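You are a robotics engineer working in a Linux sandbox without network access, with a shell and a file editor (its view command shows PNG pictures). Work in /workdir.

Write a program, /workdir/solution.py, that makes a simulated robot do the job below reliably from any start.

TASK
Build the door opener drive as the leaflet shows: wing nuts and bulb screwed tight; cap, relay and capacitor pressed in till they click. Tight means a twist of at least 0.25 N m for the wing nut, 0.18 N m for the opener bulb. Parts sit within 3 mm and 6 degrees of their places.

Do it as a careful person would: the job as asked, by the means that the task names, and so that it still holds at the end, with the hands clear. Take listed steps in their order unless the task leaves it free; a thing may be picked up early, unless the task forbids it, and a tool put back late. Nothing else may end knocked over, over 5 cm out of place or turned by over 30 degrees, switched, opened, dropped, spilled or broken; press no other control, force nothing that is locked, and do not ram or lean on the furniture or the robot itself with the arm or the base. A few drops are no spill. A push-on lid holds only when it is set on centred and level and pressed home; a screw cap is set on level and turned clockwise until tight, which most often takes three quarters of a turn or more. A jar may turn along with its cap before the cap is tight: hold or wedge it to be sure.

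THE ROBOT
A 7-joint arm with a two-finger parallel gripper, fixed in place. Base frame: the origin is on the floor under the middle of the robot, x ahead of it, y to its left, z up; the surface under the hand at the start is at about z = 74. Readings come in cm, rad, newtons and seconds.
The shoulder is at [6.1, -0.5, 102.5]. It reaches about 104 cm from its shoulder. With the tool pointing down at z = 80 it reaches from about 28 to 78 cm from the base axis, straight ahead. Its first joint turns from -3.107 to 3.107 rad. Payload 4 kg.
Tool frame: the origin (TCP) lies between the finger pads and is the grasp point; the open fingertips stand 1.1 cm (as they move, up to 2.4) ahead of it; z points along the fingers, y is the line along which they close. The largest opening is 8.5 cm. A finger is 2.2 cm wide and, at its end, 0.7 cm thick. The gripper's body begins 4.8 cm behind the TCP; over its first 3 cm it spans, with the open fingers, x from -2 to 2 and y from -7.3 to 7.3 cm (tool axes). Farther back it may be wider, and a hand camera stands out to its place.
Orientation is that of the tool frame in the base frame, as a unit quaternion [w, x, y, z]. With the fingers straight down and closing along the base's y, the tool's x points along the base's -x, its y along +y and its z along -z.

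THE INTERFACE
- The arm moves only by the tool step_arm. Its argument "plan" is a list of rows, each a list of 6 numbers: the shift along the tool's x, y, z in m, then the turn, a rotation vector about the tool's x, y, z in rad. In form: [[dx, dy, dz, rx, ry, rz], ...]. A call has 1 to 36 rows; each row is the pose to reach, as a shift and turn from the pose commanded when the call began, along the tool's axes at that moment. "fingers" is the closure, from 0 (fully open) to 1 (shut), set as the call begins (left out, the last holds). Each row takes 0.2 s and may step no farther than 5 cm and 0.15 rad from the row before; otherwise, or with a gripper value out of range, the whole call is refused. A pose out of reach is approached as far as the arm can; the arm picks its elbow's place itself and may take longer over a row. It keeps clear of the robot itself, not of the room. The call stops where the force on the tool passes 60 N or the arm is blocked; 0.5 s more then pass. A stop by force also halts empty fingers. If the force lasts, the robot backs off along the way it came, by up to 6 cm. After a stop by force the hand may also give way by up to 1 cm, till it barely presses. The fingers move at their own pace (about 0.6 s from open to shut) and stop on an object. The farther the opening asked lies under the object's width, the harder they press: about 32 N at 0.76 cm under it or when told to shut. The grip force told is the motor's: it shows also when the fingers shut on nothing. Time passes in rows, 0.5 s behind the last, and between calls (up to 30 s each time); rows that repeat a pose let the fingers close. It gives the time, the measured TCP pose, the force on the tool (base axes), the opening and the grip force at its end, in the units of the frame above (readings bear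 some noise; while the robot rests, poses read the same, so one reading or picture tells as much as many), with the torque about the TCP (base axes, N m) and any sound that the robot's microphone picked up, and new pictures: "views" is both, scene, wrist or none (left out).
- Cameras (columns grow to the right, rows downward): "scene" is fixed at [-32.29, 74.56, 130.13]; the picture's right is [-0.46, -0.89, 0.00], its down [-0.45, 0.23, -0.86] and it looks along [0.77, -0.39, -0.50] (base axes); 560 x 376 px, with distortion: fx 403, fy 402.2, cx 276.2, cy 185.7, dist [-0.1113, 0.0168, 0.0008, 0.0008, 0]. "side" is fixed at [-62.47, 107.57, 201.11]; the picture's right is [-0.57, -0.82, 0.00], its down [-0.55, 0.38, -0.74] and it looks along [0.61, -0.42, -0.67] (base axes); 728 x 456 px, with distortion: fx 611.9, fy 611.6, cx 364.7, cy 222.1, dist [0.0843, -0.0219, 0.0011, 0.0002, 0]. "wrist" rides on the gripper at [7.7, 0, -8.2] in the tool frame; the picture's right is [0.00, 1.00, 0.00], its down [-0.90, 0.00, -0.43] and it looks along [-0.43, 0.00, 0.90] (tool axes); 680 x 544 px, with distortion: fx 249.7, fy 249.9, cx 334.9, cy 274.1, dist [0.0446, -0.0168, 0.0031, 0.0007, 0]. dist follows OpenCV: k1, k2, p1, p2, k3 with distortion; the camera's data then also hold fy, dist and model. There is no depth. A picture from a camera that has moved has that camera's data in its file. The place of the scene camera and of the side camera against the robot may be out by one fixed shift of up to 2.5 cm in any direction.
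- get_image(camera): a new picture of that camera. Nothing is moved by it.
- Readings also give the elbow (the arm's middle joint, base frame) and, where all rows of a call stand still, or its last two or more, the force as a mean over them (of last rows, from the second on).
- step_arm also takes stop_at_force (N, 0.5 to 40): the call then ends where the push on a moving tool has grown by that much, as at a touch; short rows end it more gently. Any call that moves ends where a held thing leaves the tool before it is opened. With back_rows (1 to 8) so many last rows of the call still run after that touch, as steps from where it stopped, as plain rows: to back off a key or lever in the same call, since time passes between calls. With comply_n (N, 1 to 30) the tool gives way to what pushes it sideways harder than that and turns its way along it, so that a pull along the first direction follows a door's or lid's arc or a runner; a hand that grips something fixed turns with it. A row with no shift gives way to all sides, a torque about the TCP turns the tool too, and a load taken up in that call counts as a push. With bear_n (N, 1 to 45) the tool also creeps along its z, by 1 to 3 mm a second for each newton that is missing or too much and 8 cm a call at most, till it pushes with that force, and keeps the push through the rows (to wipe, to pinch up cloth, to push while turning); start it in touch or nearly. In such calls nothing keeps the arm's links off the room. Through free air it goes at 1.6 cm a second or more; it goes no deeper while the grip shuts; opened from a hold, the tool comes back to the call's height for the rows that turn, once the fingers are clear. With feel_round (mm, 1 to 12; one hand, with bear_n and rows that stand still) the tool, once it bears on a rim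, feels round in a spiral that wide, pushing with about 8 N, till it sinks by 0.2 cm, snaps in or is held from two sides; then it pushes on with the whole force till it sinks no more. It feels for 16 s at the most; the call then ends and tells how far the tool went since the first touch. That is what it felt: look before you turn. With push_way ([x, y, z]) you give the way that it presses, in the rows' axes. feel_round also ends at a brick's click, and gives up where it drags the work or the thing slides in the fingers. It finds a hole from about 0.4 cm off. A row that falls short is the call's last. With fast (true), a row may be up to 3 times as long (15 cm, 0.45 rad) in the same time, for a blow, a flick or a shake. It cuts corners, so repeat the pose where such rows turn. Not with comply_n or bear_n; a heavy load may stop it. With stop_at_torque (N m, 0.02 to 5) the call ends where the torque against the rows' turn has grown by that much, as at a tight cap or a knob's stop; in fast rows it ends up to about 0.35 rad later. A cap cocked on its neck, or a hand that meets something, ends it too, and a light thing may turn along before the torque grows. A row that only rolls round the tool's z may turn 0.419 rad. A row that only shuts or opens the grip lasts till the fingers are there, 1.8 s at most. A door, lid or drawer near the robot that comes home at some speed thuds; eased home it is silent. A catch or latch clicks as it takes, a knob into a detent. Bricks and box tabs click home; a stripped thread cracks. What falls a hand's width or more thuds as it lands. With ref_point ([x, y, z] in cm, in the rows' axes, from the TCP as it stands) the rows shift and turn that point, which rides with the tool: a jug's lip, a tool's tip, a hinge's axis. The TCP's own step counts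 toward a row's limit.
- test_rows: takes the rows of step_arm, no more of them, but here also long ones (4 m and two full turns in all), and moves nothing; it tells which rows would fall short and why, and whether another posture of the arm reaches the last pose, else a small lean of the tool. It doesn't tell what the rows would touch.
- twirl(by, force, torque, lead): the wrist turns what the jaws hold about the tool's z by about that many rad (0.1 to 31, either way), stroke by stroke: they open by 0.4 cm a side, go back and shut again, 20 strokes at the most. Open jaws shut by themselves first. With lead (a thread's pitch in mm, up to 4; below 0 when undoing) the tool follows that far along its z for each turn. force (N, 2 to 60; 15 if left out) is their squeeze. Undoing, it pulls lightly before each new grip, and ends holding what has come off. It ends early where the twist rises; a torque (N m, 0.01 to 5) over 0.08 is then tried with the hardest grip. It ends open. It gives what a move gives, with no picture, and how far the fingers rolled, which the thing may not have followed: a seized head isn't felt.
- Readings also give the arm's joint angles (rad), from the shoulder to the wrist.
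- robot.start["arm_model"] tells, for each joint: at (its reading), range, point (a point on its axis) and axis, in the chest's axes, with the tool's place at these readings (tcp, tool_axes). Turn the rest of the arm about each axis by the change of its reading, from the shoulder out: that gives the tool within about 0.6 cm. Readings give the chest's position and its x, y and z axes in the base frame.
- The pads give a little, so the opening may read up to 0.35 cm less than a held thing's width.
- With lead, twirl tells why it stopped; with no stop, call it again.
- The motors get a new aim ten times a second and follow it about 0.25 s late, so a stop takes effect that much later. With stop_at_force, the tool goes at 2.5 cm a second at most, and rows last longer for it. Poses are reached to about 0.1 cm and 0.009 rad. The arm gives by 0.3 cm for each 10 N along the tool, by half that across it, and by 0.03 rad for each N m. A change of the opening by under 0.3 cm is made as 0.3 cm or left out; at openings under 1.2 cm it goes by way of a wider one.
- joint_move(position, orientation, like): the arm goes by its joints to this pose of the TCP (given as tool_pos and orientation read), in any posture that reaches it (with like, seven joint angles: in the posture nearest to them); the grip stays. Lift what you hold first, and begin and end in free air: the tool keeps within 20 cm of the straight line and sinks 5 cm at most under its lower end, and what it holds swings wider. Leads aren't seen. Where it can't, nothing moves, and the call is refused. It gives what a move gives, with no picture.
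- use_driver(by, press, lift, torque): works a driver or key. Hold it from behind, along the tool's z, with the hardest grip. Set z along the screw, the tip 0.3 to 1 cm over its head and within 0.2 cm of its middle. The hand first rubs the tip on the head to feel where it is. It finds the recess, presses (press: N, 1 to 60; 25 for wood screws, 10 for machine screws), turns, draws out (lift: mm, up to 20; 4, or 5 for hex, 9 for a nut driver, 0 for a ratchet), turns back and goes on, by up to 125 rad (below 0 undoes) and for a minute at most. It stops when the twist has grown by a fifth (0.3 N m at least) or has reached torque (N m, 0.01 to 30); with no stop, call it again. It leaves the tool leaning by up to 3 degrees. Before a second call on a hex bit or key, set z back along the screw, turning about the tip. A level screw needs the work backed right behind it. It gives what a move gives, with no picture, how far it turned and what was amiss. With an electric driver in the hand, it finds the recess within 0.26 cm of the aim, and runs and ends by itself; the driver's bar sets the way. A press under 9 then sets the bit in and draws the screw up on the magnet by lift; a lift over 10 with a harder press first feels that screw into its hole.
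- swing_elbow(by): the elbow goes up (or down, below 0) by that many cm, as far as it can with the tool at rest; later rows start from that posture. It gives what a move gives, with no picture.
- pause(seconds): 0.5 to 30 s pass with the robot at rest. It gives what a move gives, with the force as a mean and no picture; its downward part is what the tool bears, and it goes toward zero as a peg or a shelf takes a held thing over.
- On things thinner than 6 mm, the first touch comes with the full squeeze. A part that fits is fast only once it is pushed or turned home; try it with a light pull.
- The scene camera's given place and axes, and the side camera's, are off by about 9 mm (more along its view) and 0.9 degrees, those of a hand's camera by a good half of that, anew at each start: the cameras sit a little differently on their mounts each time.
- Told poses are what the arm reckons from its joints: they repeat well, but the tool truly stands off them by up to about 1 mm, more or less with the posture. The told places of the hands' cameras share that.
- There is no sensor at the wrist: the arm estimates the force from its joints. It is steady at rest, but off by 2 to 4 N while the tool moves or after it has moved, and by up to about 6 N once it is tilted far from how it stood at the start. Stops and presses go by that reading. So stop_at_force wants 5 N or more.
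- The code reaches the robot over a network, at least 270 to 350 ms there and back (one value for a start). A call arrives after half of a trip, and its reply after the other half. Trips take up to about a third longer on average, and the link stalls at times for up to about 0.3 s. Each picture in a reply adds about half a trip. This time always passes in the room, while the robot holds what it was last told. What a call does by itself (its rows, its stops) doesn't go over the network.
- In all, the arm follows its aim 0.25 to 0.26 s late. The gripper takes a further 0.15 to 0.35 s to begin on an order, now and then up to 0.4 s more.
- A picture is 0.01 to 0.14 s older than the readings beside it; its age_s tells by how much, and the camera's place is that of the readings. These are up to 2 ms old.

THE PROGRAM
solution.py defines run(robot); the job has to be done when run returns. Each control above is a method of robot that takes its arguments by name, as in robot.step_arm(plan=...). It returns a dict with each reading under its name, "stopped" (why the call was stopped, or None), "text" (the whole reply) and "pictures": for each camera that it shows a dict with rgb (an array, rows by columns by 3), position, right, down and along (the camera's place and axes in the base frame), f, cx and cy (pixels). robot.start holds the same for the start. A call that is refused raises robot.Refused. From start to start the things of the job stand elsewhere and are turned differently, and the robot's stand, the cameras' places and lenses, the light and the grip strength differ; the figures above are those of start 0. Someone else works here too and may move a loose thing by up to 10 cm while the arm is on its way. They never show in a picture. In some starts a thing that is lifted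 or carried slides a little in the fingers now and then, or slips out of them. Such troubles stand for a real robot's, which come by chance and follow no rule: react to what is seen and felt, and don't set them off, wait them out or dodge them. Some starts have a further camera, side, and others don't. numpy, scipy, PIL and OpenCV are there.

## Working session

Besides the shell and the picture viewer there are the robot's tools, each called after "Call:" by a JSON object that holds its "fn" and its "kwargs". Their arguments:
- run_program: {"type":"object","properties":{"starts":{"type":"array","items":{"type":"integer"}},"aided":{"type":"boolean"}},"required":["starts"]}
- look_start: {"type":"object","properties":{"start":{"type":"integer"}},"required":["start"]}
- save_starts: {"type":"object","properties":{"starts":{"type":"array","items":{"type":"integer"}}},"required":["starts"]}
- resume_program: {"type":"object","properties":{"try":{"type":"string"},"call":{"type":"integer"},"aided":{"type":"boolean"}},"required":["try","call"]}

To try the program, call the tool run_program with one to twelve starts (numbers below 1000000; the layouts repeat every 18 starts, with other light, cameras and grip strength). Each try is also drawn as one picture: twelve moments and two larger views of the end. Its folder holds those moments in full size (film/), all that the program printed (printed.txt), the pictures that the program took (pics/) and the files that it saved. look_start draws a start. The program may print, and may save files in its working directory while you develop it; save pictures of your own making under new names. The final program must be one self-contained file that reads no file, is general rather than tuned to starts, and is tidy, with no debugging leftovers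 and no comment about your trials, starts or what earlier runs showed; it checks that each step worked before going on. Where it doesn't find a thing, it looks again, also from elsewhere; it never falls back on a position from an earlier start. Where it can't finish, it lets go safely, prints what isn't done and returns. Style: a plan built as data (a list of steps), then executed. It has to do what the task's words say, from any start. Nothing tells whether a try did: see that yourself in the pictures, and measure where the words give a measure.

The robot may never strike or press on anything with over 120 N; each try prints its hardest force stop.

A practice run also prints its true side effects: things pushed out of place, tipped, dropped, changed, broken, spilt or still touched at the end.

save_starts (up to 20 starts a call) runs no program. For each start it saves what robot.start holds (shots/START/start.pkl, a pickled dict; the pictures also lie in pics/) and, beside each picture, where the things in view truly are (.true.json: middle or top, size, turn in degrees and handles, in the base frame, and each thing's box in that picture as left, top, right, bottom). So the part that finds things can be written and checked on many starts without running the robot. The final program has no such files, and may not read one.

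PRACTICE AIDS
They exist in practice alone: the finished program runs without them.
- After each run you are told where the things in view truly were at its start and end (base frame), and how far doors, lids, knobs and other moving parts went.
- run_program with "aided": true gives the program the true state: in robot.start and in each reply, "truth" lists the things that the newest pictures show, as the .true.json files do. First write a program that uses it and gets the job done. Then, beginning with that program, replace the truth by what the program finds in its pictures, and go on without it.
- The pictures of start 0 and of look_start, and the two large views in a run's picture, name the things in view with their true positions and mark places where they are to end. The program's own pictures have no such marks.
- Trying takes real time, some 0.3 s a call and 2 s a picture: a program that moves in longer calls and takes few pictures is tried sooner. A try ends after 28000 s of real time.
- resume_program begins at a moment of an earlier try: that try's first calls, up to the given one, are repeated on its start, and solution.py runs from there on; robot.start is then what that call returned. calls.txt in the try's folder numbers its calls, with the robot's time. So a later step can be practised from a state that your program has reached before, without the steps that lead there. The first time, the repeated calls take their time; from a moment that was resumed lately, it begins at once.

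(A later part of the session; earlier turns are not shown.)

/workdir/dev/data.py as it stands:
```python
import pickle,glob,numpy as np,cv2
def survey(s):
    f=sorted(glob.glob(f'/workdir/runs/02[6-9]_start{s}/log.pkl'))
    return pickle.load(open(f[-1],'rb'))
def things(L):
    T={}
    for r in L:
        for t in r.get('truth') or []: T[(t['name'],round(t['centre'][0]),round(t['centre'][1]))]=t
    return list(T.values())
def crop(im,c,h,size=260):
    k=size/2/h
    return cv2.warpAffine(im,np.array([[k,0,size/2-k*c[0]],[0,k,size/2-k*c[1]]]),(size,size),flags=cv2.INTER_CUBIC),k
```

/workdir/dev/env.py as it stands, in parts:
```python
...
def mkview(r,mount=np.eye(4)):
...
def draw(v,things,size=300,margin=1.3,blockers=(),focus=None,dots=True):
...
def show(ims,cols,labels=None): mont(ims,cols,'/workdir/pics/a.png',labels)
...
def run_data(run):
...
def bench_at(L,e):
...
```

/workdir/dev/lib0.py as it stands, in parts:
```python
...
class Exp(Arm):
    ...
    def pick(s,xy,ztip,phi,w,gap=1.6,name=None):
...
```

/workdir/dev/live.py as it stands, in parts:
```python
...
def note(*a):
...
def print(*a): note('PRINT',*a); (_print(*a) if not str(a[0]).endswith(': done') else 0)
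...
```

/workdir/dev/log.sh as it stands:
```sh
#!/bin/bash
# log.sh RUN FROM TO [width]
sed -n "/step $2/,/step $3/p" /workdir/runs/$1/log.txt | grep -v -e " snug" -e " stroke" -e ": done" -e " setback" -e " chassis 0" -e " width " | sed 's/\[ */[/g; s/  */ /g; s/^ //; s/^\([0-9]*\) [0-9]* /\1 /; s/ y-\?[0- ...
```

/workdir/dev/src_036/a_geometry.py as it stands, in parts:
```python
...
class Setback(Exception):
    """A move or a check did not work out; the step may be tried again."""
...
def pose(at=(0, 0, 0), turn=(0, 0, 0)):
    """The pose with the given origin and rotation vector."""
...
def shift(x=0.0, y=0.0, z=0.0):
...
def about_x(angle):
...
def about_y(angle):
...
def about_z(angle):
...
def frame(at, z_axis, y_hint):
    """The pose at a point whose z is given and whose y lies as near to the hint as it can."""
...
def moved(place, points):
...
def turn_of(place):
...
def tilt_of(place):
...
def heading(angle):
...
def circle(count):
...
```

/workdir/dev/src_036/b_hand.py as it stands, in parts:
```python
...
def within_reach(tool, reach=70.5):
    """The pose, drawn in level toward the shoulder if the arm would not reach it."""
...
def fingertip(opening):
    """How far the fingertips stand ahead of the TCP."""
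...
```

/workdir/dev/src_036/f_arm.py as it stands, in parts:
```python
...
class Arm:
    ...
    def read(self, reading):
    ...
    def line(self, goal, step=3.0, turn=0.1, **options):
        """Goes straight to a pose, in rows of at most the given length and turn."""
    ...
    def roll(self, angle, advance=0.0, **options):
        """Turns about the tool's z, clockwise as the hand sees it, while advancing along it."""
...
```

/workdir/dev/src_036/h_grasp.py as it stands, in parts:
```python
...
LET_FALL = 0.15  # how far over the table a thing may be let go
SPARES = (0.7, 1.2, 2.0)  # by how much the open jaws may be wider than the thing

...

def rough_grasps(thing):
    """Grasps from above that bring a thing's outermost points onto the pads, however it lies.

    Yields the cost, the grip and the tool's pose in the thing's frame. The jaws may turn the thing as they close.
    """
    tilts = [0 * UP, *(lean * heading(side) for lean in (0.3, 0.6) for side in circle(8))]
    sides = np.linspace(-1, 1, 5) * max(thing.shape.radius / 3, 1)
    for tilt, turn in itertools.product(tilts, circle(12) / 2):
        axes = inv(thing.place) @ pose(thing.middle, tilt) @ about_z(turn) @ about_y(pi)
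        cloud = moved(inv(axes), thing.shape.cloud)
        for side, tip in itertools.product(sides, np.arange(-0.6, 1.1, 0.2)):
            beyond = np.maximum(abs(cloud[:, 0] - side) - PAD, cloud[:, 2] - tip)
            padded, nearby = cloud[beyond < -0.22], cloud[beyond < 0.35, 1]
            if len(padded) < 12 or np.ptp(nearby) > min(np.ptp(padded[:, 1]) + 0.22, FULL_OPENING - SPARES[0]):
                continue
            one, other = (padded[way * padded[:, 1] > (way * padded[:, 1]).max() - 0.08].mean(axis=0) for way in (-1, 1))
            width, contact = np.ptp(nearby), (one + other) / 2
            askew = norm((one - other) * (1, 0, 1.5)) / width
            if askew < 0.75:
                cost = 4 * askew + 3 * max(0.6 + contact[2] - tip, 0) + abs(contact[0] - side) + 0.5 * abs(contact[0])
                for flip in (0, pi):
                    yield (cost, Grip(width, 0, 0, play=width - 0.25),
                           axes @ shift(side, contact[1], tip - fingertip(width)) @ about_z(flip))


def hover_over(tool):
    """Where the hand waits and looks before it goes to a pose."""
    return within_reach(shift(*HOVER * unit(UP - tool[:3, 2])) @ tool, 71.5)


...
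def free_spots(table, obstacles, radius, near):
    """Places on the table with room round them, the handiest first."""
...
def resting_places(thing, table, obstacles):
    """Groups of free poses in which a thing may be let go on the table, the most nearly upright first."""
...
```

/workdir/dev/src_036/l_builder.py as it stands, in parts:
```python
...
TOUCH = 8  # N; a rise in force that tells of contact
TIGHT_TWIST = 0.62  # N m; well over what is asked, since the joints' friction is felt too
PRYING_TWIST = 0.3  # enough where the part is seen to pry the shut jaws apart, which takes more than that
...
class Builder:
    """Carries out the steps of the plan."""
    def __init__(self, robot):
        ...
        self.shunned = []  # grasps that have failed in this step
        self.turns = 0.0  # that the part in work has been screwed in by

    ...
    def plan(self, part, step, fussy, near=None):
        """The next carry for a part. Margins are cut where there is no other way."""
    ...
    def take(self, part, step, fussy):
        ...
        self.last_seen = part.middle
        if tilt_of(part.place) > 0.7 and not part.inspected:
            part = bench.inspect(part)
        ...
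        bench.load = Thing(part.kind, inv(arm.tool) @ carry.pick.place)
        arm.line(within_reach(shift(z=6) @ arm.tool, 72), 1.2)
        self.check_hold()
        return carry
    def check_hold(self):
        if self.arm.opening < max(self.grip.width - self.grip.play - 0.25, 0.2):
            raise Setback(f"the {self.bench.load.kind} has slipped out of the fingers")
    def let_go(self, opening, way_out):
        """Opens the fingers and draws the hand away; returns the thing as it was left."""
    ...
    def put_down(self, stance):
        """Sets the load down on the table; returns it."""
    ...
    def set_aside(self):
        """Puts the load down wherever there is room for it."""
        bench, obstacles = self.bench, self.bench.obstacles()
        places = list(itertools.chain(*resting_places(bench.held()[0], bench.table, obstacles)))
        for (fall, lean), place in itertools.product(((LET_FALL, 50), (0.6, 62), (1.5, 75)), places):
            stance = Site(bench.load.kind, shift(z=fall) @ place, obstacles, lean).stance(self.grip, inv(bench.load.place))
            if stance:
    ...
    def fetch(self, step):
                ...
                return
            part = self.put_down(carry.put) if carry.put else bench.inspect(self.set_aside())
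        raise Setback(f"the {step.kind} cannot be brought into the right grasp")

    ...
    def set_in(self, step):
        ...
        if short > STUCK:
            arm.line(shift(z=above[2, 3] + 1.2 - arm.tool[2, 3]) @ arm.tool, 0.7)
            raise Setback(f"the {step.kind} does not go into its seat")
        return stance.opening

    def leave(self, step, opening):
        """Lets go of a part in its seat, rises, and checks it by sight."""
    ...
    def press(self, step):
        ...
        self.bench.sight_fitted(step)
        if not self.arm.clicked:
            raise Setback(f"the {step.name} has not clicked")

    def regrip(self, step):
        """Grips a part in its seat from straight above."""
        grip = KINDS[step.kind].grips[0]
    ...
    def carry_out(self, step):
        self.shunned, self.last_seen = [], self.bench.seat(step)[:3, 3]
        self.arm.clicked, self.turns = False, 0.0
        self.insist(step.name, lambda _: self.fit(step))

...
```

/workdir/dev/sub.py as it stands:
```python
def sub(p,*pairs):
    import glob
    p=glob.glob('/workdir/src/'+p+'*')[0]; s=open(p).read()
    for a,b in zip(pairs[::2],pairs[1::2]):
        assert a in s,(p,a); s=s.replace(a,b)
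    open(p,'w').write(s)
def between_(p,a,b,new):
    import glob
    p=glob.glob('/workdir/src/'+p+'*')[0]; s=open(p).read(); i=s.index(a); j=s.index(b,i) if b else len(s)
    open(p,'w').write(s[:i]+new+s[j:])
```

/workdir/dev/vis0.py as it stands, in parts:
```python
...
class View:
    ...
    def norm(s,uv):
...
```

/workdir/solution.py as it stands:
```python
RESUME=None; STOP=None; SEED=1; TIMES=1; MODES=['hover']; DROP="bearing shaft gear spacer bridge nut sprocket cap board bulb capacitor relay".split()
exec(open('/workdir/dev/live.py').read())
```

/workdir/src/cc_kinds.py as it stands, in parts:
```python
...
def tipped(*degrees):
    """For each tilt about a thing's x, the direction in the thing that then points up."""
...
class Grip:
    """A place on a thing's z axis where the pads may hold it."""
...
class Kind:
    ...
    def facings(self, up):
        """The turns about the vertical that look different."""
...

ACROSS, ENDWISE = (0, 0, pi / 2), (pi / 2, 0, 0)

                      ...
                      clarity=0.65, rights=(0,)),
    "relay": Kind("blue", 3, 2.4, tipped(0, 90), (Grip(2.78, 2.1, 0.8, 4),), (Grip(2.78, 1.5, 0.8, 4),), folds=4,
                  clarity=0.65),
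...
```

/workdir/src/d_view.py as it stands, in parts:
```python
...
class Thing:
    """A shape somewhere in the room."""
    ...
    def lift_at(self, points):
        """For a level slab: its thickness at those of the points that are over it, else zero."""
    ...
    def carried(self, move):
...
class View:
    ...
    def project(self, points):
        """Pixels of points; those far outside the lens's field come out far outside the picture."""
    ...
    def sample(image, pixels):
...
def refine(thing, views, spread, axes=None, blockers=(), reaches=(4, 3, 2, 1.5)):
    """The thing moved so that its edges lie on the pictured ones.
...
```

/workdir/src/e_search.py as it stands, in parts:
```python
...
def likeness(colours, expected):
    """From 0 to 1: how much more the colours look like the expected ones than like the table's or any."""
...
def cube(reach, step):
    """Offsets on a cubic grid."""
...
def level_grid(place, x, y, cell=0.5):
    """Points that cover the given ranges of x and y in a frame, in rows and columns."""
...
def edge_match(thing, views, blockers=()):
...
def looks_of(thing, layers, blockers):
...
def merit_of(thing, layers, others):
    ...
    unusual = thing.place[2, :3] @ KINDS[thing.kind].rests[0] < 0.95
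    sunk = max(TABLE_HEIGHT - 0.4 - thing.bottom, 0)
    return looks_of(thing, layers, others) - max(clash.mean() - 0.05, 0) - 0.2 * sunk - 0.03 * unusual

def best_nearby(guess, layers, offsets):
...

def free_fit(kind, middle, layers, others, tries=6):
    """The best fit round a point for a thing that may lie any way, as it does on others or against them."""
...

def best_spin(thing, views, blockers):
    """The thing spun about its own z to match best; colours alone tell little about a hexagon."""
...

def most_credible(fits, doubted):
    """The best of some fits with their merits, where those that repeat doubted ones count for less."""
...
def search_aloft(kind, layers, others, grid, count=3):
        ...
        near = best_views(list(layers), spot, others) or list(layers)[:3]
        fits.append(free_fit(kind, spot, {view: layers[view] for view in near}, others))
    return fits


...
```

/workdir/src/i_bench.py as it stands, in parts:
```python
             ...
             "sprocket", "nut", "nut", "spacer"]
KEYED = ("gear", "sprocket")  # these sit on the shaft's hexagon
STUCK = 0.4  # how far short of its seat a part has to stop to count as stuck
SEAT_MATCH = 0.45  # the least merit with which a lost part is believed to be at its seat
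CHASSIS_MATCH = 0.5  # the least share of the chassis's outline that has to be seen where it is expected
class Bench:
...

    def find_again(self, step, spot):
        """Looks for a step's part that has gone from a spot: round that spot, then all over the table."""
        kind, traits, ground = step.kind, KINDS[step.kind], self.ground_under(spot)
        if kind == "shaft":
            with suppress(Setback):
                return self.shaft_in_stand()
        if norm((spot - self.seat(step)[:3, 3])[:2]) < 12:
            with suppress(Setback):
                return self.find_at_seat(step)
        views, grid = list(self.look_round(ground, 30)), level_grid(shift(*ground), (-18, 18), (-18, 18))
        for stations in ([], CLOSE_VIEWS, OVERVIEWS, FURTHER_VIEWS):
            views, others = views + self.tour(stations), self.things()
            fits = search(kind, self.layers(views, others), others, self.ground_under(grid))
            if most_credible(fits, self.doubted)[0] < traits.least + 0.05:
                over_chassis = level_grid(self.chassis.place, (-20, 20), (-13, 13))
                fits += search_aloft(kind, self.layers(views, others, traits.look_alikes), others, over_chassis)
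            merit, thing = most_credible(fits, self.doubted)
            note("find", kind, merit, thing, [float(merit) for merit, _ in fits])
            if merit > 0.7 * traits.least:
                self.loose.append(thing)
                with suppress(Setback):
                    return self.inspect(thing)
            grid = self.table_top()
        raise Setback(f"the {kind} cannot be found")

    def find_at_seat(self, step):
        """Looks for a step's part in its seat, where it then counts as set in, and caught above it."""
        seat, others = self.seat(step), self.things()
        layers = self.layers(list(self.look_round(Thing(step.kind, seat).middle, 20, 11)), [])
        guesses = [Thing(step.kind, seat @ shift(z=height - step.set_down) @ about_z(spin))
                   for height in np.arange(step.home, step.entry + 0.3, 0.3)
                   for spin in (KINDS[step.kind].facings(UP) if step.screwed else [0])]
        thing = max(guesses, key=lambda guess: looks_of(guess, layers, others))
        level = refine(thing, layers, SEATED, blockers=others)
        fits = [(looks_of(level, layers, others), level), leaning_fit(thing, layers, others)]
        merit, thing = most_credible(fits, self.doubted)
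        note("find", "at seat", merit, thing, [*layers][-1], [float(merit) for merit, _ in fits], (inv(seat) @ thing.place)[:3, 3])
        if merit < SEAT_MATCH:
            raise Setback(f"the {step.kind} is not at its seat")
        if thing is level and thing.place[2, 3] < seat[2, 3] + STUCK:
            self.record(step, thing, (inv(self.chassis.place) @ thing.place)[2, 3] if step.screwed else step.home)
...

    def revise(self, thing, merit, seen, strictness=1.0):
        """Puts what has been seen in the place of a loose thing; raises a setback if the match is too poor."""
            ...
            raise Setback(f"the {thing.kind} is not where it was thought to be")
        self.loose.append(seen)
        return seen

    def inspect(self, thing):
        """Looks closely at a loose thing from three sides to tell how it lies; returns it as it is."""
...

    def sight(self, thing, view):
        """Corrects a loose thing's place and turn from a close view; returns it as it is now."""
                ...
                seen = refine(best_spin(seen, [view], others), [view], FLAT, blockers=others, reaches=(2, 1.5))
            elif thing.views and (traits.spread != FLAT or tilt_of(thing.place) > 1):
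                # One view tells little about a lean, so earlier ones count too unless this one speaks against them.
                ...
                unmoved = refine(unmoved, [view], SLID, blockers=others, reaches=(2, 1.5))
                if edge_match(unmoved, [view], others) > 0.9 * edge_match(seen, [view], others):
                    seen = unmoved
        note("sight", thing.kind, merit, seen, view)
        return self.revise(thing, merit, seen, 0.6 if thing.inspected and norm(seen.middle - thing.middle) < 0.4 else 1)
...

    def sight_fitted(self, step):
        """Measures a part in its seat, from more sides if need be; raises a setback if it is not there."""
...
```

View /workdir/pics/a.png

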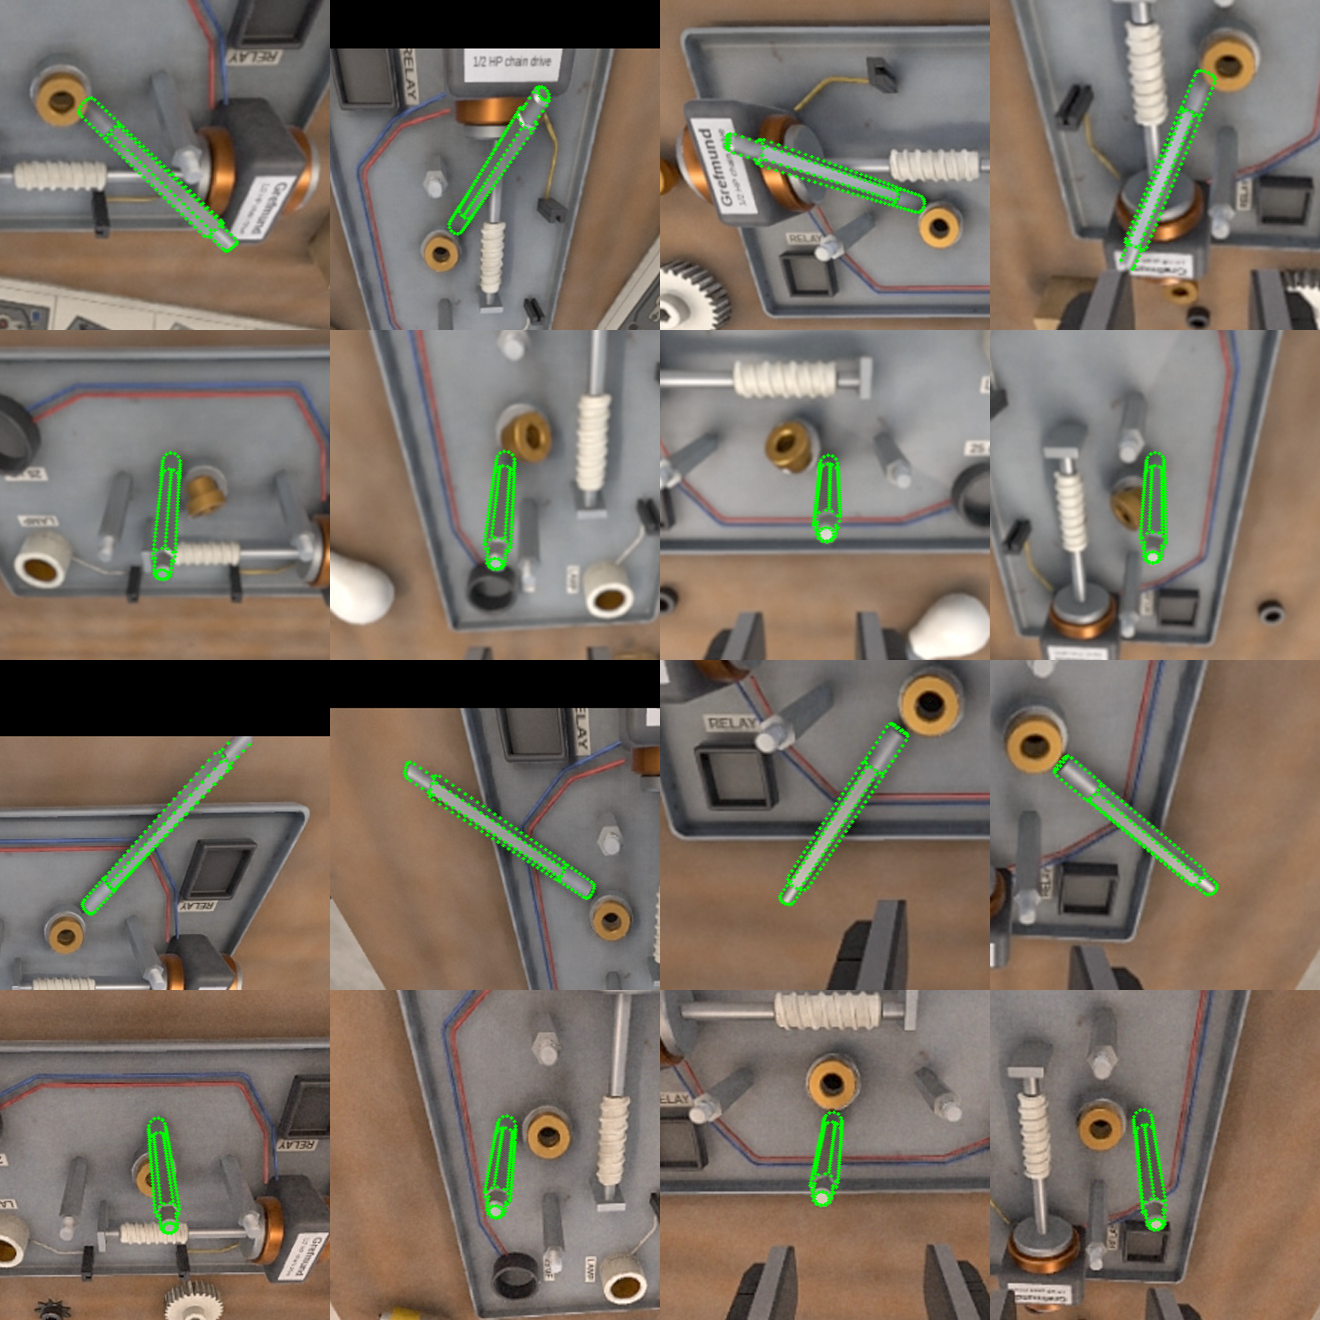

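```bash
cd /workdir; cat > /tmp/e.py <<'E'
exec(open('/workdir/dev/sub.py').read())
between_('e_search','def free_fit(','def best_spin(','''def polished(guesses, layers, others, rounds=60):
    """The best fit that is reached from the best of some guesses by jogging it and turning it end over end."""
    best = max(((merit_of(guess, layers, others), guess) for guess in guesses), key=first)
    shape, chance = best[1].shape, np.random.default_rng(0)
    half = shape.box[0, 1] - shape.middle
    spread = [*(0.15 + 0.06 * half), *(0.25 / np.maximum(np.roll(half, 1), np.roll(half, 2)))]
    for count in range(rounds):
        axes, jog = best[1].place @ shift(*shape.middle), chance.normal(0, spread)
        guess = best[1].carried(axes @ pose(jog[:3], jog[3:]) @ about_x(pi * (count % 3 == 2)) @ inv(axes))
        guess = refine(guess, layers, FREE, blockers=others, reaches=(4, 2.5, 1.5))
        best = max(best, (merit_of(guess, layers, others), guess), key=first)
    return best[0] - 0.05, replace(best[1], views=tuple(layers))


def free_guesses(kind, middle, layers, others, tries=6):
    """Rough fits round a point for a thing that may lie any way, as it does on others or against them."""
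    reach, axes = 0.8 + 0.3 * SHAPES[kind].radius, np.vstack([0 * UP, np.eye(3), -np.eye(3)])
    guesses = any_way(kind, middle)
    middle = max((best_nearby(guess, layers, cube(reach, reach / 3)) for guess in guesses[::len(guesses) // 40]),
                 key=first)[1].middle
    scored = [best_nearby(guess, layers, cube(reach / 3, reach / 3)) for guess in any_way(kind, middle)]
    for _ in range(tries):
        start = thing = max(scored, key=first)[1]
        scored = [fit for fit in scored if norm(turn_of(inv(start.place) @ fit[1].place)) > 0.6]
        for fineness in (1, 1, 2, 4):
            turned, step = (thing.turned(0.16 / fineness, axis) for axis in axes), reach / 5 / fineness
            _, thing = max((best_nearby(guess, layers, cube(step, step)) for guess in turned), key=first)
        if KINDS[kind].folds in (3, 6):
            thing = best_spin(thing, layers, others)
        yield refine(thing, layers, FREE, blockers=others, reaches=(6, 4, 3, 2, 1.5))


''')
sub('e_search','''        fits.append(free_fit(kind, spot, {view: layers[view] for view in near}, others))
    return fits
''','''        near = {view: layers[view] for view in near}
        fits.append(polished(free_guesses(kind, spot, near, others), near, others))
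    return fits


def grain(view, layer):
    """Which way the edges run in the steel-coloured parts of a layer, as vectors at twice their angle."""
    dx, dy = (cv2.Sobel(view.colours[..., 0], -1, *order) / 8 for order in ((1, 0), (0, 1)))
    steel = cv2.dilate(likeness(layer[..., :3], np.array(COLOURS["steel"], np.float32)), np.ones((3, 3)))
    weight = layer[..., 3] * steel / (dx * dx + dy * dy + 0.035 ** 2)
    return cv2.GaussianBlur(np.dstack([dy * dy - dx * dx, -2 * dx * dy]) * weight[..., None], (0, 0), 3.5)


def search_shaft(layers, others, grid, count=2):
    """Matches for the shaft with one end on a level grid, told by the run of its long edges, with their merits."""
    grains, feet = {view: grain(view, layer) for view, layer in layers.items()}, grid.reshape(-1, 3)
    guesses, fits = [], []
    for tilt in np.linspace(0, pi / 2, 16):
        for side in circle(max(round(60 * sin(tilt)), 1)):
            lean = shift(z=0.6 * sin(tilt)) @ about_z(side) @ about_y(tilt)
            points, scores = feet + moved(lean, np.linspace(UP, 11 * UP, 6))[:, None], 0
            for view, image in grains.items():
                pixels = view.project(points)
                u, v = (pixels[-1] - pixels[0]).T
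                along, slant = view.sample(image, pixels).mean(axis=0).T
                scores += (along * (u * u - v * v) + slant * 2 * u * v) / (u * u + v * v + 20 ** 2)
            guesses.append((scores.max(), Thing("shaft", shift(*feet[scores.argmax()]) @ lean)))
    for _, guess in sorted(guesses, key=first, reverse=True):
        if len(fits) < count and all(norm(guess.middle - fit.middle) > 2 for _, fit in fits):
            fits.append(polished([guess], layers, others, 100))
    return fits
''')
between_('i_bench','    def find_again(','    def revise(','''    def find_again(self, step, spot):
        """Looks for a step's part that has gone from a spot, in the likeliest places first."""
        places = [self.find_in_chassis, self.find_near]
        if (abs(moved(inv(self.chassis.place), spot)[:2]) > (20, 13)).any():
            places.reverse()
        for look in (self.find_in_stand, self.find_at_seat, *places, self.find_anywhere):
            with suppress(Setback):
                if look(step, spot):
                    return
        raise Setback(f"the {step.kind} cannot be found")

    def find_in_stand(self, step, _):
        """Looks for the shaft upright in its stand."""
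        stands = [thing for thing in self.loose if thing.kind == "stand" and step.kind == "shaft"]
        if not stands:
            return None
        shaft = Thing("shaft", stands[0].place @ shift(z=0.5))
        self.loose.append(shaft)
        return self.sight(shaft, next(self.look_round(shaft.middle, 16, 10)))

    def find_at_seat(self, step, spot):
        """Looks for a step's part in its seat, where it then counts as set in, and caught above it."""
        seat, others = self.seat(step), self.things()
        if norm((spot - seat[:3, 3])[:2]) > 12:
            return None
        layers = self.layers(list(self.look_round(Thing(step.kind, seat).middle, 20, 11)), [])
        guesses = [Thing(step.kind, seat @ shift(z=height - step.set_down) @ about_z(spin))
                   for height in np.arange(step.home, step.entry + 0.3, 0.3)
                   for spin in (KINDS[step.kind].facings(UP) if step.screwed else [0])]
        thing = max(guesses, key=lambda guess: looks_of(guess, layers, others))
        level = refine(thing, layers, SEATED, blockers=others)
        fits = [(looks_of(level, layers, others), level), leaning_fit(thing, layers, others)]
        if 0.25 < fits[1][0] and fits[0][0] < max(fits[1][0], 0.65):
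            fits.append(polished([fits[1][1], *free_guesses(step.kind, thing.middle, layers, others)], layers, others))
        merit, thing = most_credible(fits, self.doubted)
        note("find", "at seat", merit, thing, [*layers][-1], [float(merit) for merit, _ in fits], (inv(seat) @ thing.place)[:3, 3])
        if merit < SEAT_MATCH:
            return None
        if thing is level and thing.place[2, 3] < seat[2, 3] + STUCK:
            self.record(step, thing, (inv(self.chassis.place) @ thing.place)[2, 3] if step.screwed else step.home)
        else:
            self.loose.append(replace(as_before(thing, level), inspected=True))
        return thing

    def find_in_chassis(self, step, _):
        """Looks for a step's part among what has changed in and round the chassis."""
        layers, others = self.changes(KINDS[step.kind].look_alikes), self.things()
        level = level_grid(self.chassis.place, (-21, 21), (-14, 14))
        if step.kind == "shaft":
            return self.follow_up(search_shaft(layers, others, self.ground_under(level)), layers)
        fits = search(step.kind, layers, others, self.ground_under(level))
        return self.follow_up(fits + search_aloft(step.kind, layers, others, level), layers)

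    def find_near(self, step, spot):
        """Looks for a step's part on the table round a spot."""
        ground = self.ground_under(spot)
        views, grid = list(self.look_round(ground, 30)), level_grid(shift(*ground), (-18, 18), (-18, 18))
        return self.follow_up(search(step.kind, self.layers(views, self.things()), self.things(), self.ground_under(grid)))

    def find_anywhere(self, step, _):
        """Looks for a step's part all over the table."""
        views, grid = [], self.ground_under(self.table_top())
        for stations in (OVERVIEWS + CLOSE_VIEWS, FURTHER_VIEWS):
            views += self.tour(stations)
            with suppress(Setback):
                return self.follow_up(search(step.kind, self.layers(views, self.things()), self.things(), grid))
        return None

    def follow_up(self, fits, changes=None):
        """Inspects the most credible of some fits; returns the thing, or raises a setback if it is none."""
        merit, thing = most_credible(fits, self.doubted)
        note("find", "in chassis" if changes else "on table", merit, thing, [float(merit) for merit, _ in fits])
        if not thing or merit < 0.7 * KINDS[thing.kind].least:
            raise Setback("nothing like the part is there")
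        self.loose.append(as_before(thing, Thing(thing.kind, np.eye(4))))
        return self.inspect(self.loose[-1], changes)

''')
between_('i_bench','    def inspect(','    def sight(','''    def inspect(self, thing, changes=None):
        """Looks closely at a loose thing from three sides to tell how it lies; returns it as it is.

        Layers of changes, where there are such, tell more by their colours than the new views do.
        """
        others, ground = self.things(thing), self.ground_under(thing.middle)
        traits, views = KINDS[thing.kind], list(self.look_round(thing.middle, 15 + thing.shape.radius, 9))
        layers = dict.fromkeys(views) | changes if changes else self.layers(views, others, traits.look_alikes)
        fits = [polished([thing, *free_guesses(thing.kind, thing.middle, layers, others)], layers, others)]
        if not changes and not self.is_aloft(thing):
            layers = self.layers(views, others)
        fits += [settle(lying_at(thing.kind, ground, [up]), layers, others, 1.6) for up in traits.rests]
        fits.append(settle([thing], layers, others, 1.2))
        merit, seen = most_credible(fits, self.doubted)
        note("inspect", thing.kind, merit, seen, views[-1], [float(merit) for merit, _ in fits])
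        return self.revise(thing, merit, replace(seen, inspected=True), 0.85)

''')
sub('i_bench','''        self.loose.append(seen)
        return seen
''','''        self.loose.append(as_before(seen, thing))
        return self.loose[-1]
''','''            elif thing.views and (traits.spread != FLAT or tilt_of(thing.place) > 1):''','''            elif thing.views and (thing.inspected or traits.spread != FLAT or tilt_of(thing.place) > 1):''',
'''                if edge_match(unmoved, [view], others) > 0.9 * edge_match(seen, [view], others):
                    seen = unmoved
''','''                match = edge_match(unmoved, [view], others)
                if match > 0.9 * edge_match(seen, [view], others):
                    merit, seen = max(merit, 0.6 * match), unmoved
''')
sub('e_search','''def most_credible(''','''def as_before(thing, before):
    """A thing whose two ends look alike is taken to point the way that it did before."""
    if thing.kind in LIKE_ENDED and thing.place[:3, 2] @ before.place[:3, 2] < 0:
        return thing.turned(pi, thing.place[:3, 0])
    return thing


def most_credible(''')
sub('cc_kinds','''ACROSS, ENDWISE =''','''KEYED = ("gear", "sprocket")  # these sit on the shaft's hexagon
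LIKE_ENDED = ("spacer", "bridge", "relay")  # these look the same upside down
ACROSS, ENDWISE =''','''tipped(0, 90), (Grip(2.78, 2.1''','''tipped(0, 90), (Grip(2.78, 2.1''')
sub('i_bench','''KEYED = ("gear", "sprocket")  # these sit on the shaft's hexagon
''','')
between_('h_grasp','def rough_grasps(','def hover_over(','''def rough_grasps(thing):
    """Grasps from above that bring a thing's outermost points onto the pads, however it lies.

    Yields the cost, the grip and the tool's pose in the thing's frame. The jaws may turn the thing as they close.
    """
    tilts = [0 * UP, *(lean * heading(side) for lean in (0.3, 0.6) for side in circle(8))]
    ways = [inv(thing.place) @ pose(thing.middle, tilt) @ about_z(turn) @ about_y(pi)
            for tilt, turn in itertools.product(tilts, circle(12) / 2)]
    ways += [pose(thing.shape.middle, turn) for turn in Rotation.create_group("O").as_rotvec()]
    scale = max(thing.shape.radius / 3, 1)
    for axes in (axes for axes in ways if thing.place[2] @ axes[:, 2] < -0.5):
        cloud = moved(inv(axes), thing.shape.cloud)
        tips = np.arange(cloud[:, 2].min() + 0.5, 1.1, 0.2 * scale)
        for side, tip in itertools.product(np.linspace(-scale, scale, 5), tips):
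            beyond = np.maximum(abs(cloud[:, 0] - side) - PAD, cloud[:, 2] - tip)
            padded, nearby = cloud[beyond < -0.22], cloud[beyond < 0.35, 1]
            if len(padded) < 12 or np.ptp(nearby) > min(np.ptp(padded[:, 1]) + 0.22, FULL_OPENING - SPARES[0]):
                continue
            one, other = (padded[way * padded[:, 1] > (way * padded[:, 1]).max() - 0.08].mean(axis=0) for way in (-1, 1))
            width, contact = np.ptp(nearby), (one + other) / 2
            askew = norm((one - other) * (1, 0, 1.5)) / max(width, 1)
            if askew < 0.75:
                cost = 4 * askew + 3 * max(0.6 + contact[2] - tip, 0) + abs(contact[0] - side) + 0.5 * norm(contact[::2])
                for flip in (0, pi):
                    yield (cost, Grip(width, 0, 0, play=width - SHUT),
                           axes @ shift(side, contact[1], tip - fingertip(width)) @ about_z(flip))


''')
sub('h_grasp','''SPARES =''','''SHUT = 0.07  # an opening that tells of empty fingers
SPARES =''')
sub('l_builder','- 0.25, 0.2):','- 0.25, SHUT):',
'''        arm.line(within_reach(shift(z=6) @ arm.tool, 72), 1.2)
''','''        guard = {"stop_at_force": SNAG} if bench.ground_under(part.middle)[2] > TABLE_HEIGHT else {}
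        if arm.line(within_reach(shift(z=6) @ arm.tool, 72), 1.2, **guard):
            self.shunned.append(carry.pick.tool)
            self.let_go(carry.pick.opening, hover_over(arm.tool))
            raise Setback(f"the {part.kind} is caught on something")
''','''TIGHT_TWIST = ''','''SNAG = 12  # N; a rise in force that tells that a part does not come out of the chassis
TIGHT_TWIST = ''',
'''        places = list(itertools.chain(*resting_places(bench.held()[0], bench.table, obstacles)))
        for (fall, lean), place in itertools.product(((LET_FALL, 50), (0.6, 62), (1.5, 75)), places):
''','''        thing = bench.held()[0]
        places = list(itertools.chain(*resting_places(thing, bench.table, obstacles)))
        as_held = [thing.turned(yaw).carried(shift(*spot - (*thing.middle[:2], thing.bottom))).place
                   for spot in free_spots(bench.table, obstacles, 2 * thing.shape.radius, thing.middle) for yaw in circle(8)]
        for (fall, lean), place in [*itertools.product(((LET_FALL, 50), (0.6, 62), (1.5, 75)), places),
                                    *itertools.product([(0.6, 75)], as_held)]:
''',
'''        if not self.arm.clicked:
            raise Setback(f"the {step.name} has not clicked")
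''','''        if not self.arm.clicked:
            if step.kind in LIKE_ENDED:
                self.bench.take_as_upside_down(step)
            raise Setback(f"the {step.name} has not clicked")
''')
sub('i_bench','''    def sight_fitted(''','''    def take_as_upside_down(self, step):
        """Counts a part in its seat among the loose ones again, as standing on its head."""
        thing = self.fitted.pop(step).carried(self.chassis.place)
        self.loose.append(replace(thing.turned(pi, thing.place[:3, 0]), inspected=True))

    def sight_fitted(''')
E
python /tmp/e.py; dev/log.sh 036_start4 relay XXX 170 | head -50; cat dev/chain.py
```

```text
784 step relay
793 inspect relay 0.84 <[68.4 16.9 75.47] tilt0.0 yaw44 err[0.1 0.1 -0.03] t0> pic214 [0.67 0.84 0.68 0.8 ]
797 sight relay 0.88 <[68.39 16.9 75.47] tilt0.0 yaw45 err[0.09 0.1 -0.03] t0> pic215
797 carry w2.78 0>0 c0.1 open4.8/4.8 seat=True
806 load 0.54 <[27.95 45.73 78.75] tilt0.4 yaw-136 err[-0.05 0.03 -0.15] t0> pic216 [0.04 -0.06 0.13] [-0.2 0.4 -0.6]
807 DROP hover [-1.17 -1.53 2.39]
809 PRINT relay: test drop
821 find at seat 0.22 <[27.87 45.8 76.68] tilt21.1 yaw-55 err[1.77 0.4 -0.62] t0> pic219 [0.21 0.22] [-0.09 0.55 0.31]
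830 find relay 0.65 <[25.95 45.31 77.36] tilt100.7 yaw-136 err[-0.15 -0.09 0.06] t0> [0.5 0.65]
840 inspect relay 0.57 <[25.93 45.31 77.36] tilt100.7 yaw-136 err[-0.17 -0.09 0.06] t0> pic225 [0.57 0.42 0.37 0.56]
845 sight relay 0.80 <[25.93 45.3 77.36] tilt100.7 yaw-136 err[-0.17 -0.1 0.06] t0> pic226
845 carry w2.78 26>58 c6.8 open4.8/4.8 seat=False
851 REFUSED joint_move it found no way there; nothing moved
852 REFUSED joint_move it found no way there; nothing moved
862 sight relay 0.83 <[1.1 57.65 75.47] tilt0.0 yaw60 err[-0. 0.05 0.07] t90> pic227
862 carry w2.78 0>0 c0.7 open4.8/4.8 seat=True
870 load 0.61 <[28. 45.83 78.71] tilt0.3 yaw-137 err[0.1 0.13 0.01] t90> pic228 [0.18 -0.02 0.14] [-0.1 -0. -0.1]
872 lowered 0.67 STOP [-2.2 0.4 2.4] False
873 felt 0.63 [0.17 -0.1 ] None
874 lowered 0.66 STOP [-3.5 -1.9 -0.4] False
875 felt 0.75 [-0.16 -0.28] None
876 lowered 0.76 STOP [-2.1 1.4 1.2] False
877 PRINT relay: the relay does not go into its seat
880 load 0.57 <[27.81 45.72 78.82] tilt0.5 yaw-136 err[0.11 0.12 0.02] t90> pic229 [-0.05 -0.02 0.02] [0. -0.7 -0.2]
882 lowered 0.70 STOP [0.3 -0.5 0.5] False
883 felt 0.64 [0.09 -0.13] None
884 lowered 0.68 STOP [-2.4 1. 2.4] False
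885 felt 0.63 [0.08 -0.15] None
886 lowered 0.67 STOP [-2.9 2.4 1.3] False
887 PRINT relay: the relay does not go into its seat
890 load 0.61 <[27.98 45.74 78.92] tilt0.6 yaw-137 err[0.08 0.14 0.02] t90> pic230 [0. 0.01 0.02] [0.1 -0.6 0. ]
892 lowered 0.62 STOP [-2.1 0. 1.9] False
893 felt 0.61 [0.11 -0.13] None
894 lowered 0.63 STOP [-2.1 0.5 -0.6] False
895 felt 0.60 [0.1 -0.13] None
896 lowered 0.64 STOP [-1.4 1.9 0.4] False
897 PRINT relay: the relay does not go into its seat
900 load 0.58 <[27.89 45.76 78.88] tilt0.6 yaw-136 err[0.09 0.16 -0.02] t90> pic231 [-0.01 -0.03 -0. ] [-0.2 0.5 -0.1]
902 lowered 0.60 STOP [-0.9 0.9 1.7] False
903 felt 0.57 [0.16 -0.08] None
904 lowered 0.62 STOP [-2. 1.3 0.8] False
905 felt 0.60 [0.08 -0.1 ] None
906 lowered 0.63 STOP [-1.9 1.7 1.9] False
907 PRINT relay: the relay does not go into its seat
908 FAILED relay the relay has failed 5 times
# offline: can the planner bring a tipped thing to its seat?   chain.py SEED N where(table|chassis) kind:tilt ...
exec(open('/workdir/dev/env.py').read())
rng=np.random.default_rng(int(sys.argv[1])); N=int(sys.argv[2]); where=sys.argv[3]
runs=sorted(glob.glob('/workdir/runs/03[12]_start*')); EV={r:pickle.load(open(r+'/events.pkl','rb')) for r in runs}
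ln=lambda t:round(np.degrees(np.arccos(np.clip(-t.tool[2,2],-1,1))))
for arg in sys.argv[4:]:
    kind,rest=arg.split(':'); step=[s for s in PLAN if s.kind==kind][-1]; k=PLAN.index(step)
    up=KINDS[kind].rests[int(rest[1:])] if rest[0]=='r' else tipped(float(rest))[0]; res=[]; t0=time.time()
    for n in range(N):
        es=[]
        while not es: es=[e for e in EV[runs[rng.integers(len(runs))]] if e['tag']=='step' and len(e['fitted'])==k and any(t[0]==kind for t in e['loose'])]
        e=es[0]; B=Bench.__new__(Bench); th=lambda t:t and Thing(*t)
        B.table=th(e['table']); B.chassis=th(e['chassis']); B.loose=[th(t) for t in e['loose']]; B.fitted={PLAN[k]:th(v) for k,v in e['fitted'].items()}
        old=[t for t in B.loose if t.kind==kind][0]; B.loose.remove(old); ob=Obstacles(B.table,[t for t in B.things() if t.kind!='floor'])
        while 1:
            p=old.middle*(1,1,0)+rng.normal(0,7,3)*(1,1,0) if where=='table' else moved(B.chassis.place,(*(np.array(step.spot)+rng.normal(0,5,2)),0))
            p=B.ground_under(p); part=Thing(kind,shift(*p)@about_z(rng.uniform(0,7))@resting(kind,up))
            if ob.tree.query(moved(part.place,part.shape.cloud))[0].min()>0.4 and box_gaps(part.shape.box*0.5+part.shape.middle*0.5,moved(inv(part.place),ob.points))[0]>0.3 and moved(ob.onto_table,p)[1]>3:
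                c=moved(inv(B.chassis.place),p)
                if not(-16.3<c[0]<-8.8 and -0.9<c[1]<5.4): break
        b=Builder.__new__(Builder); b.bench=B; b.shunned=[]; s=f'r{norm((p-SHOULDER)[:2]):.0f}' if where=='table' else f'({c[0]:.0f},{c[1]:.0f})'
        for c in range(5):
            B.loose.append(part)
            try: t=b.plan(part,step,not c)
            except Setback: s+=' NONE'; break
            finally: B.loose.remove(part)
            if not t.put:
                s+=f' R{t.grip.width:.1f}:{ln(t.pick)}c{t.cost:.1f}'
                B.arm=Arm.__new__(Arm); B.arm.tool=t.pick.tool; B.load=Thing(kind,inv(t.pick.tool)@t.pick.place); b.grip=t.grip; b.put_down=lambda st:st
                try: t.put=b.set_aside(); s+=f'>{ln(t.put)}/{np.degrees(tilt_of(t.put.place)):.0f}'
                except Setback: s+=' NOPUT'; break
                if where!='table': break
            else:
                s+=f' w{t.grip.width}:{ln(t.pick)}>{ln(t.put)}/{np.degrees(tilt_of(t.put.place)):.0f}'
                if t.to_seat or where!='table': break
            part=settled(Thing(kind,t.put.place))
        else: s+=' LOOP'
        res.append(s)
    print(arg,f'{(time.time()-t0)/N:.0f}s',' | '.join(res),flush=True)
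```

```bash
cd /workdir; cat > /tmp/e.py <<'E'
exec(open('/workdir/dev/sub.py').read())
sub('l_builder','''            part = self.put_down(carry.put) if carry.put else bench.inspect(self.set_aside())
''','''            part = bench.inspect(self.put_down(carry.put) if carry.put else self.set_aside())
''','''            arm.line(shift(z=above[2, 3] + 1.2 - arm.tool[2, 3]) @ arm.tool, 0.7)
''','''            arm.line(shift(z=above[2, 3] + 1.2 - arm.tool[2, 3]) @ arm.tool, 0.7)
            self.jams += 1
            if self.jams % 2 == 0:
                self.bench.inspect(self.set_aside())
''','''        self.turns = 0.0  # that''','''        self.jams = 0  # how often the part in work has got stuck; every other time it is taken anew
        self.turns = 0.0  # that''','''        self.arm.clicked, self.turns = False, 0.0
        self.insist''','''        self.arm.clicked, self.jams, self.turns = False, 0, 0.0
        self.insist''','''        if tilt_of(part.place) > 0.7 and not part.inspected:''','''        if tilt_of(part.place) > 0.7 and not part.inspected:''')
E
python /tmp/e.py; cat > /tmp/t.py <<'E'
exec(open('/workdir/dev/env.py').read())
L,E=run_data('036_start4')
e=[e for e in E if e['tag']=='inspect' and e['n']==571][0]
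B,v,T=bench_at(L,e); B.loose=[t for t in B.loose if t.kind!='board']; V=[mkview(L[k],B.mount) for k in (167,168,169)]; [B.balance(v) for v in V]
t0=time.time(); others=B.things(); layers=B.layers(V,others,KINDS['board'].look_alikes)
m,part=polished([T[0]],layers,others); print(m,part.middle,[t for t in L[169]['truth'] if 'board' in t['name']],time.time()-t0)
b=Builder.__new__(Builder); b.bench=B; b.shunned=[]; B.loose.append(part); t=b.plan(part,PLAN[10],True); B.loose.remove(part); print(t.grip,t.cost,t.put,time.time()-t0)
B.arm.tool=t.pick.tool; B.load=Thing('board',inv(t.pick.tool)@t.pick.place); b.grip=t.grip; b.put_down=lambda st:st
st=b.set_aside(); print(np.degrees(tilt_of(st.place)),np.degrees(tilt_of(st.tool)),time.time()-t0)
E
python /tmp/t.py; timeout 500 python dev/chain.py 1 3 table relay:180 relay:90 bearing:72 nut:121 board:r1
```

```text
0.47933683142525924 [44.59  43.098 77.353] [{'name': 'control board', 'centre': [44.9, 43.5, 77.8], 'size': [9.0, 1.9, 7.0], 'yaw': -36.0, 'tilt': 144, 'foot_top_z': [74.4, 81.2]}] 2.640876293182373
Grip(width=np.float64(1.3256833548964297), height=0, depth=0, sides=24, turned=(0, 0, 0), slide=0.7, play=np.float64(1.2556833548964297)) 7.0426192101715905 None 3.9176723957061768
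142.96936473110554 145.62253229215062 4.066435098648071
relay:180 10s r44 w2.78:60>30/90 w2.78:82>8/0 | r54 w2.78:60>30/90 w2.78:82>8/0 | r87 w2.78:60>30/90 w2.78:83>7/0
relay:90 2s r61 w2.78:30>60/0 w2.78:0>0/0 | r37 w2.78:45>45/0 w2.78:0>0/0 | r63 w2.78:15>58/17 w2.78:0>0/0
bearing:72 2s r79 w2.72:18>60/0 w2.72:0>0/0 | r49 w2.72:27>45/0 w2.72:0>0/0 | r47 w2.72:27>45/0 w2.72:0>0/0
nut:121 10s r73 w3.76:7>38/90 w3.76:60>30/0 w0.39:0>0/0 | r65 w3.76:1>30/90 w3.76:30>60/0 w0.39:0>0/0 | r80 R1.7:34c4.7>34/121 w3.76:1>30/90 w3.76:38>52/0 w0.39:0>0/0
board:r1 2s r66 w6.05:2>2/84 w6.05:77>7/0 | r63 w6.05:2>2/84 w6.05:77>7/0 | r56 w6.05:2>2/84 w6.05:77>7/0
```

```bash
cd /workdir; cat > /tmp/e.py <<'E'
exec(open('/workdir/dev/sub.py').read())
sub('e_search','''    sunk = max(TABLE_HEIGHT - 0.4 - thing.bottom, 0)
''','''    ground = TABLE_HEIGHT + sum(other.lift_at(cloud) for other in others if other.kind == "floor")
    sunk = max((ground - cloud[:, 2]).max() - 0.4, 0)
''')
E
python /tmp/e.py; cat >> /tmp/t.py <<'E'
tr=part.carried(shift(*np.array([44.9,43.5,77.8])-part.middle)); tr=refine(tr,V,FREE,blockers=others,reaches=(2,1.5)); print(tr.middle,merit_of(tr,layers,others),edge_match(tr,V,others),edge_match(part,V,others))
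show([draw(v,t,400,1.3,others) for t in (part,tr) for v in V],3)
E
python /tmp/t.py
```

```text
0.47933683142525924 [44.59  43.098 77.353] [{'name': 'control board', 'centre': [44.9, 43.5, 77.8], 'size': [9.0, 1.9, 7.0], 'yaw': -36.0, 'tilt': 144, 'foot_top_z': [74.4, 81.2]}] 2.663510322570801
Grip(width=np.float64(1.3256833548964297), height=0, depth=0, sides=24, turned=(0, 0, 0), slide=0.7, play=np.float64(1.2556833548964297)) 7.0426192101715905 None 3.930520534515381
142.96936473110554 145.62253229215062 4.0696635246276855
[45.01  43.579 77.691] 0.20156743643714503 0.22453857197024843 0.6007636558575343
```

View /workdir/pics/a.png

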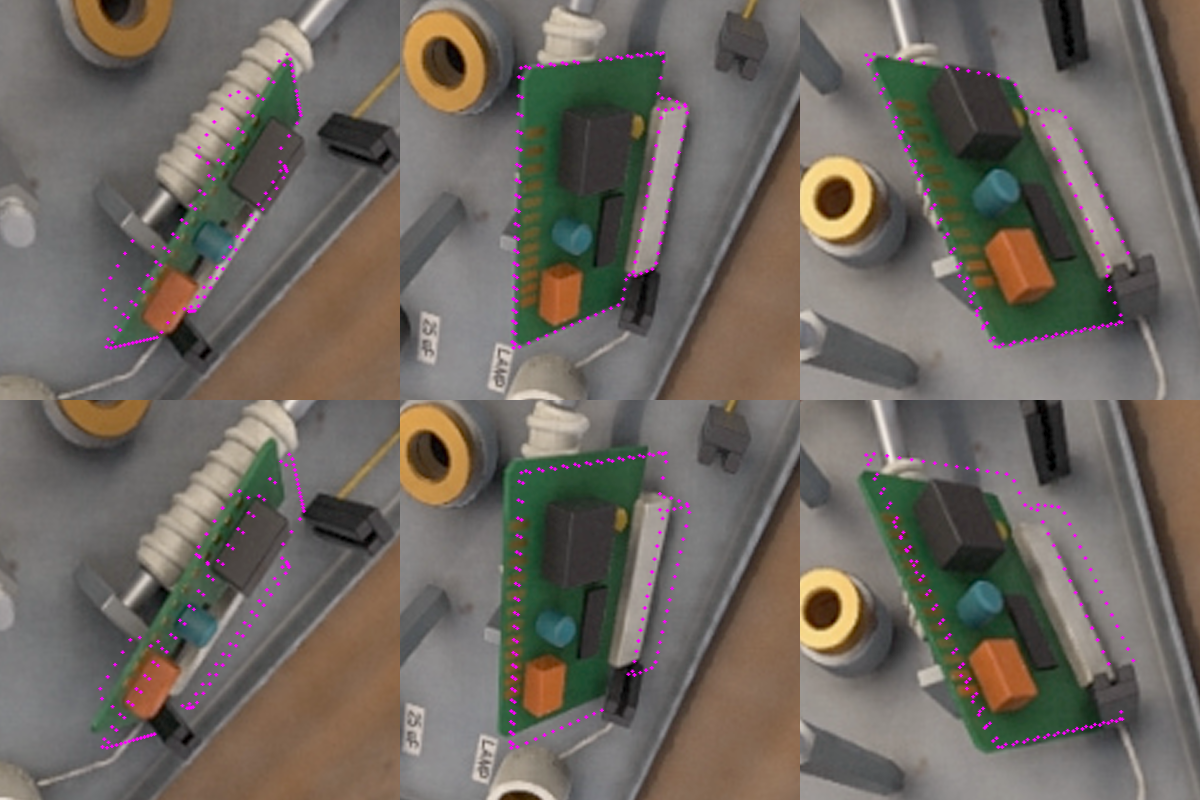

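```bash
cd /workdir; cat > /tmp/e.py <<'E'
exec(open('/workdir/dev/sub.py').read())
sub('e_search','''    for count in range(rounds):
        axes, jog = best[1].place @ shift(*shape.middle), chance.normal(0, spread)
        guess = best[1].carried(axes @ pose(jog[:3], jog[3:]) @ about_x(pi * (count % 3 == 2)) @ inv(axes))
''','''    for flip in np.resize(pi * np.eye(6, 3, -3), (rounds, 3)):
        axes, jog = best[1].place @ shift(z=shape.middle[2]), chance.normal(0, spread)
        guess = best[1].carried(axes @ pose(jog[:3], jog[3:]) @ pose(turn=flip) @ inv(axes))
''','turning it end over end','turning it over')
E
python /tmp/e.py; python /tmp/t.py; sed -i 's/SEED=1/SEED=2/' solution.py
```

```text
0.4980474057912974 [45.    43.637 77.828] [{'name': 'control board', 'centre': [44.9, 43.5, 77.8], 'size': [9.0, 1.9, 7.0], 'yaw': -36.0, 'tilt': 144, 'foot_top_z': [74.4, 81.2]}] 2.809556245803833
Grip(width=np.float64(3.7365035525318864), height=0, depth=0, sides=24, turned=(0, 0, 0), slide=0.7, play=np.float64(3.6665035525318865)) 3.217992601757083 None 4.223592758178711
143.50853541862142 162.81126614607533 4.365874290466309
[44.976 43.602 77.783] 0.5414193977459615 0.5171361415560636 0.5350256274709747
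```

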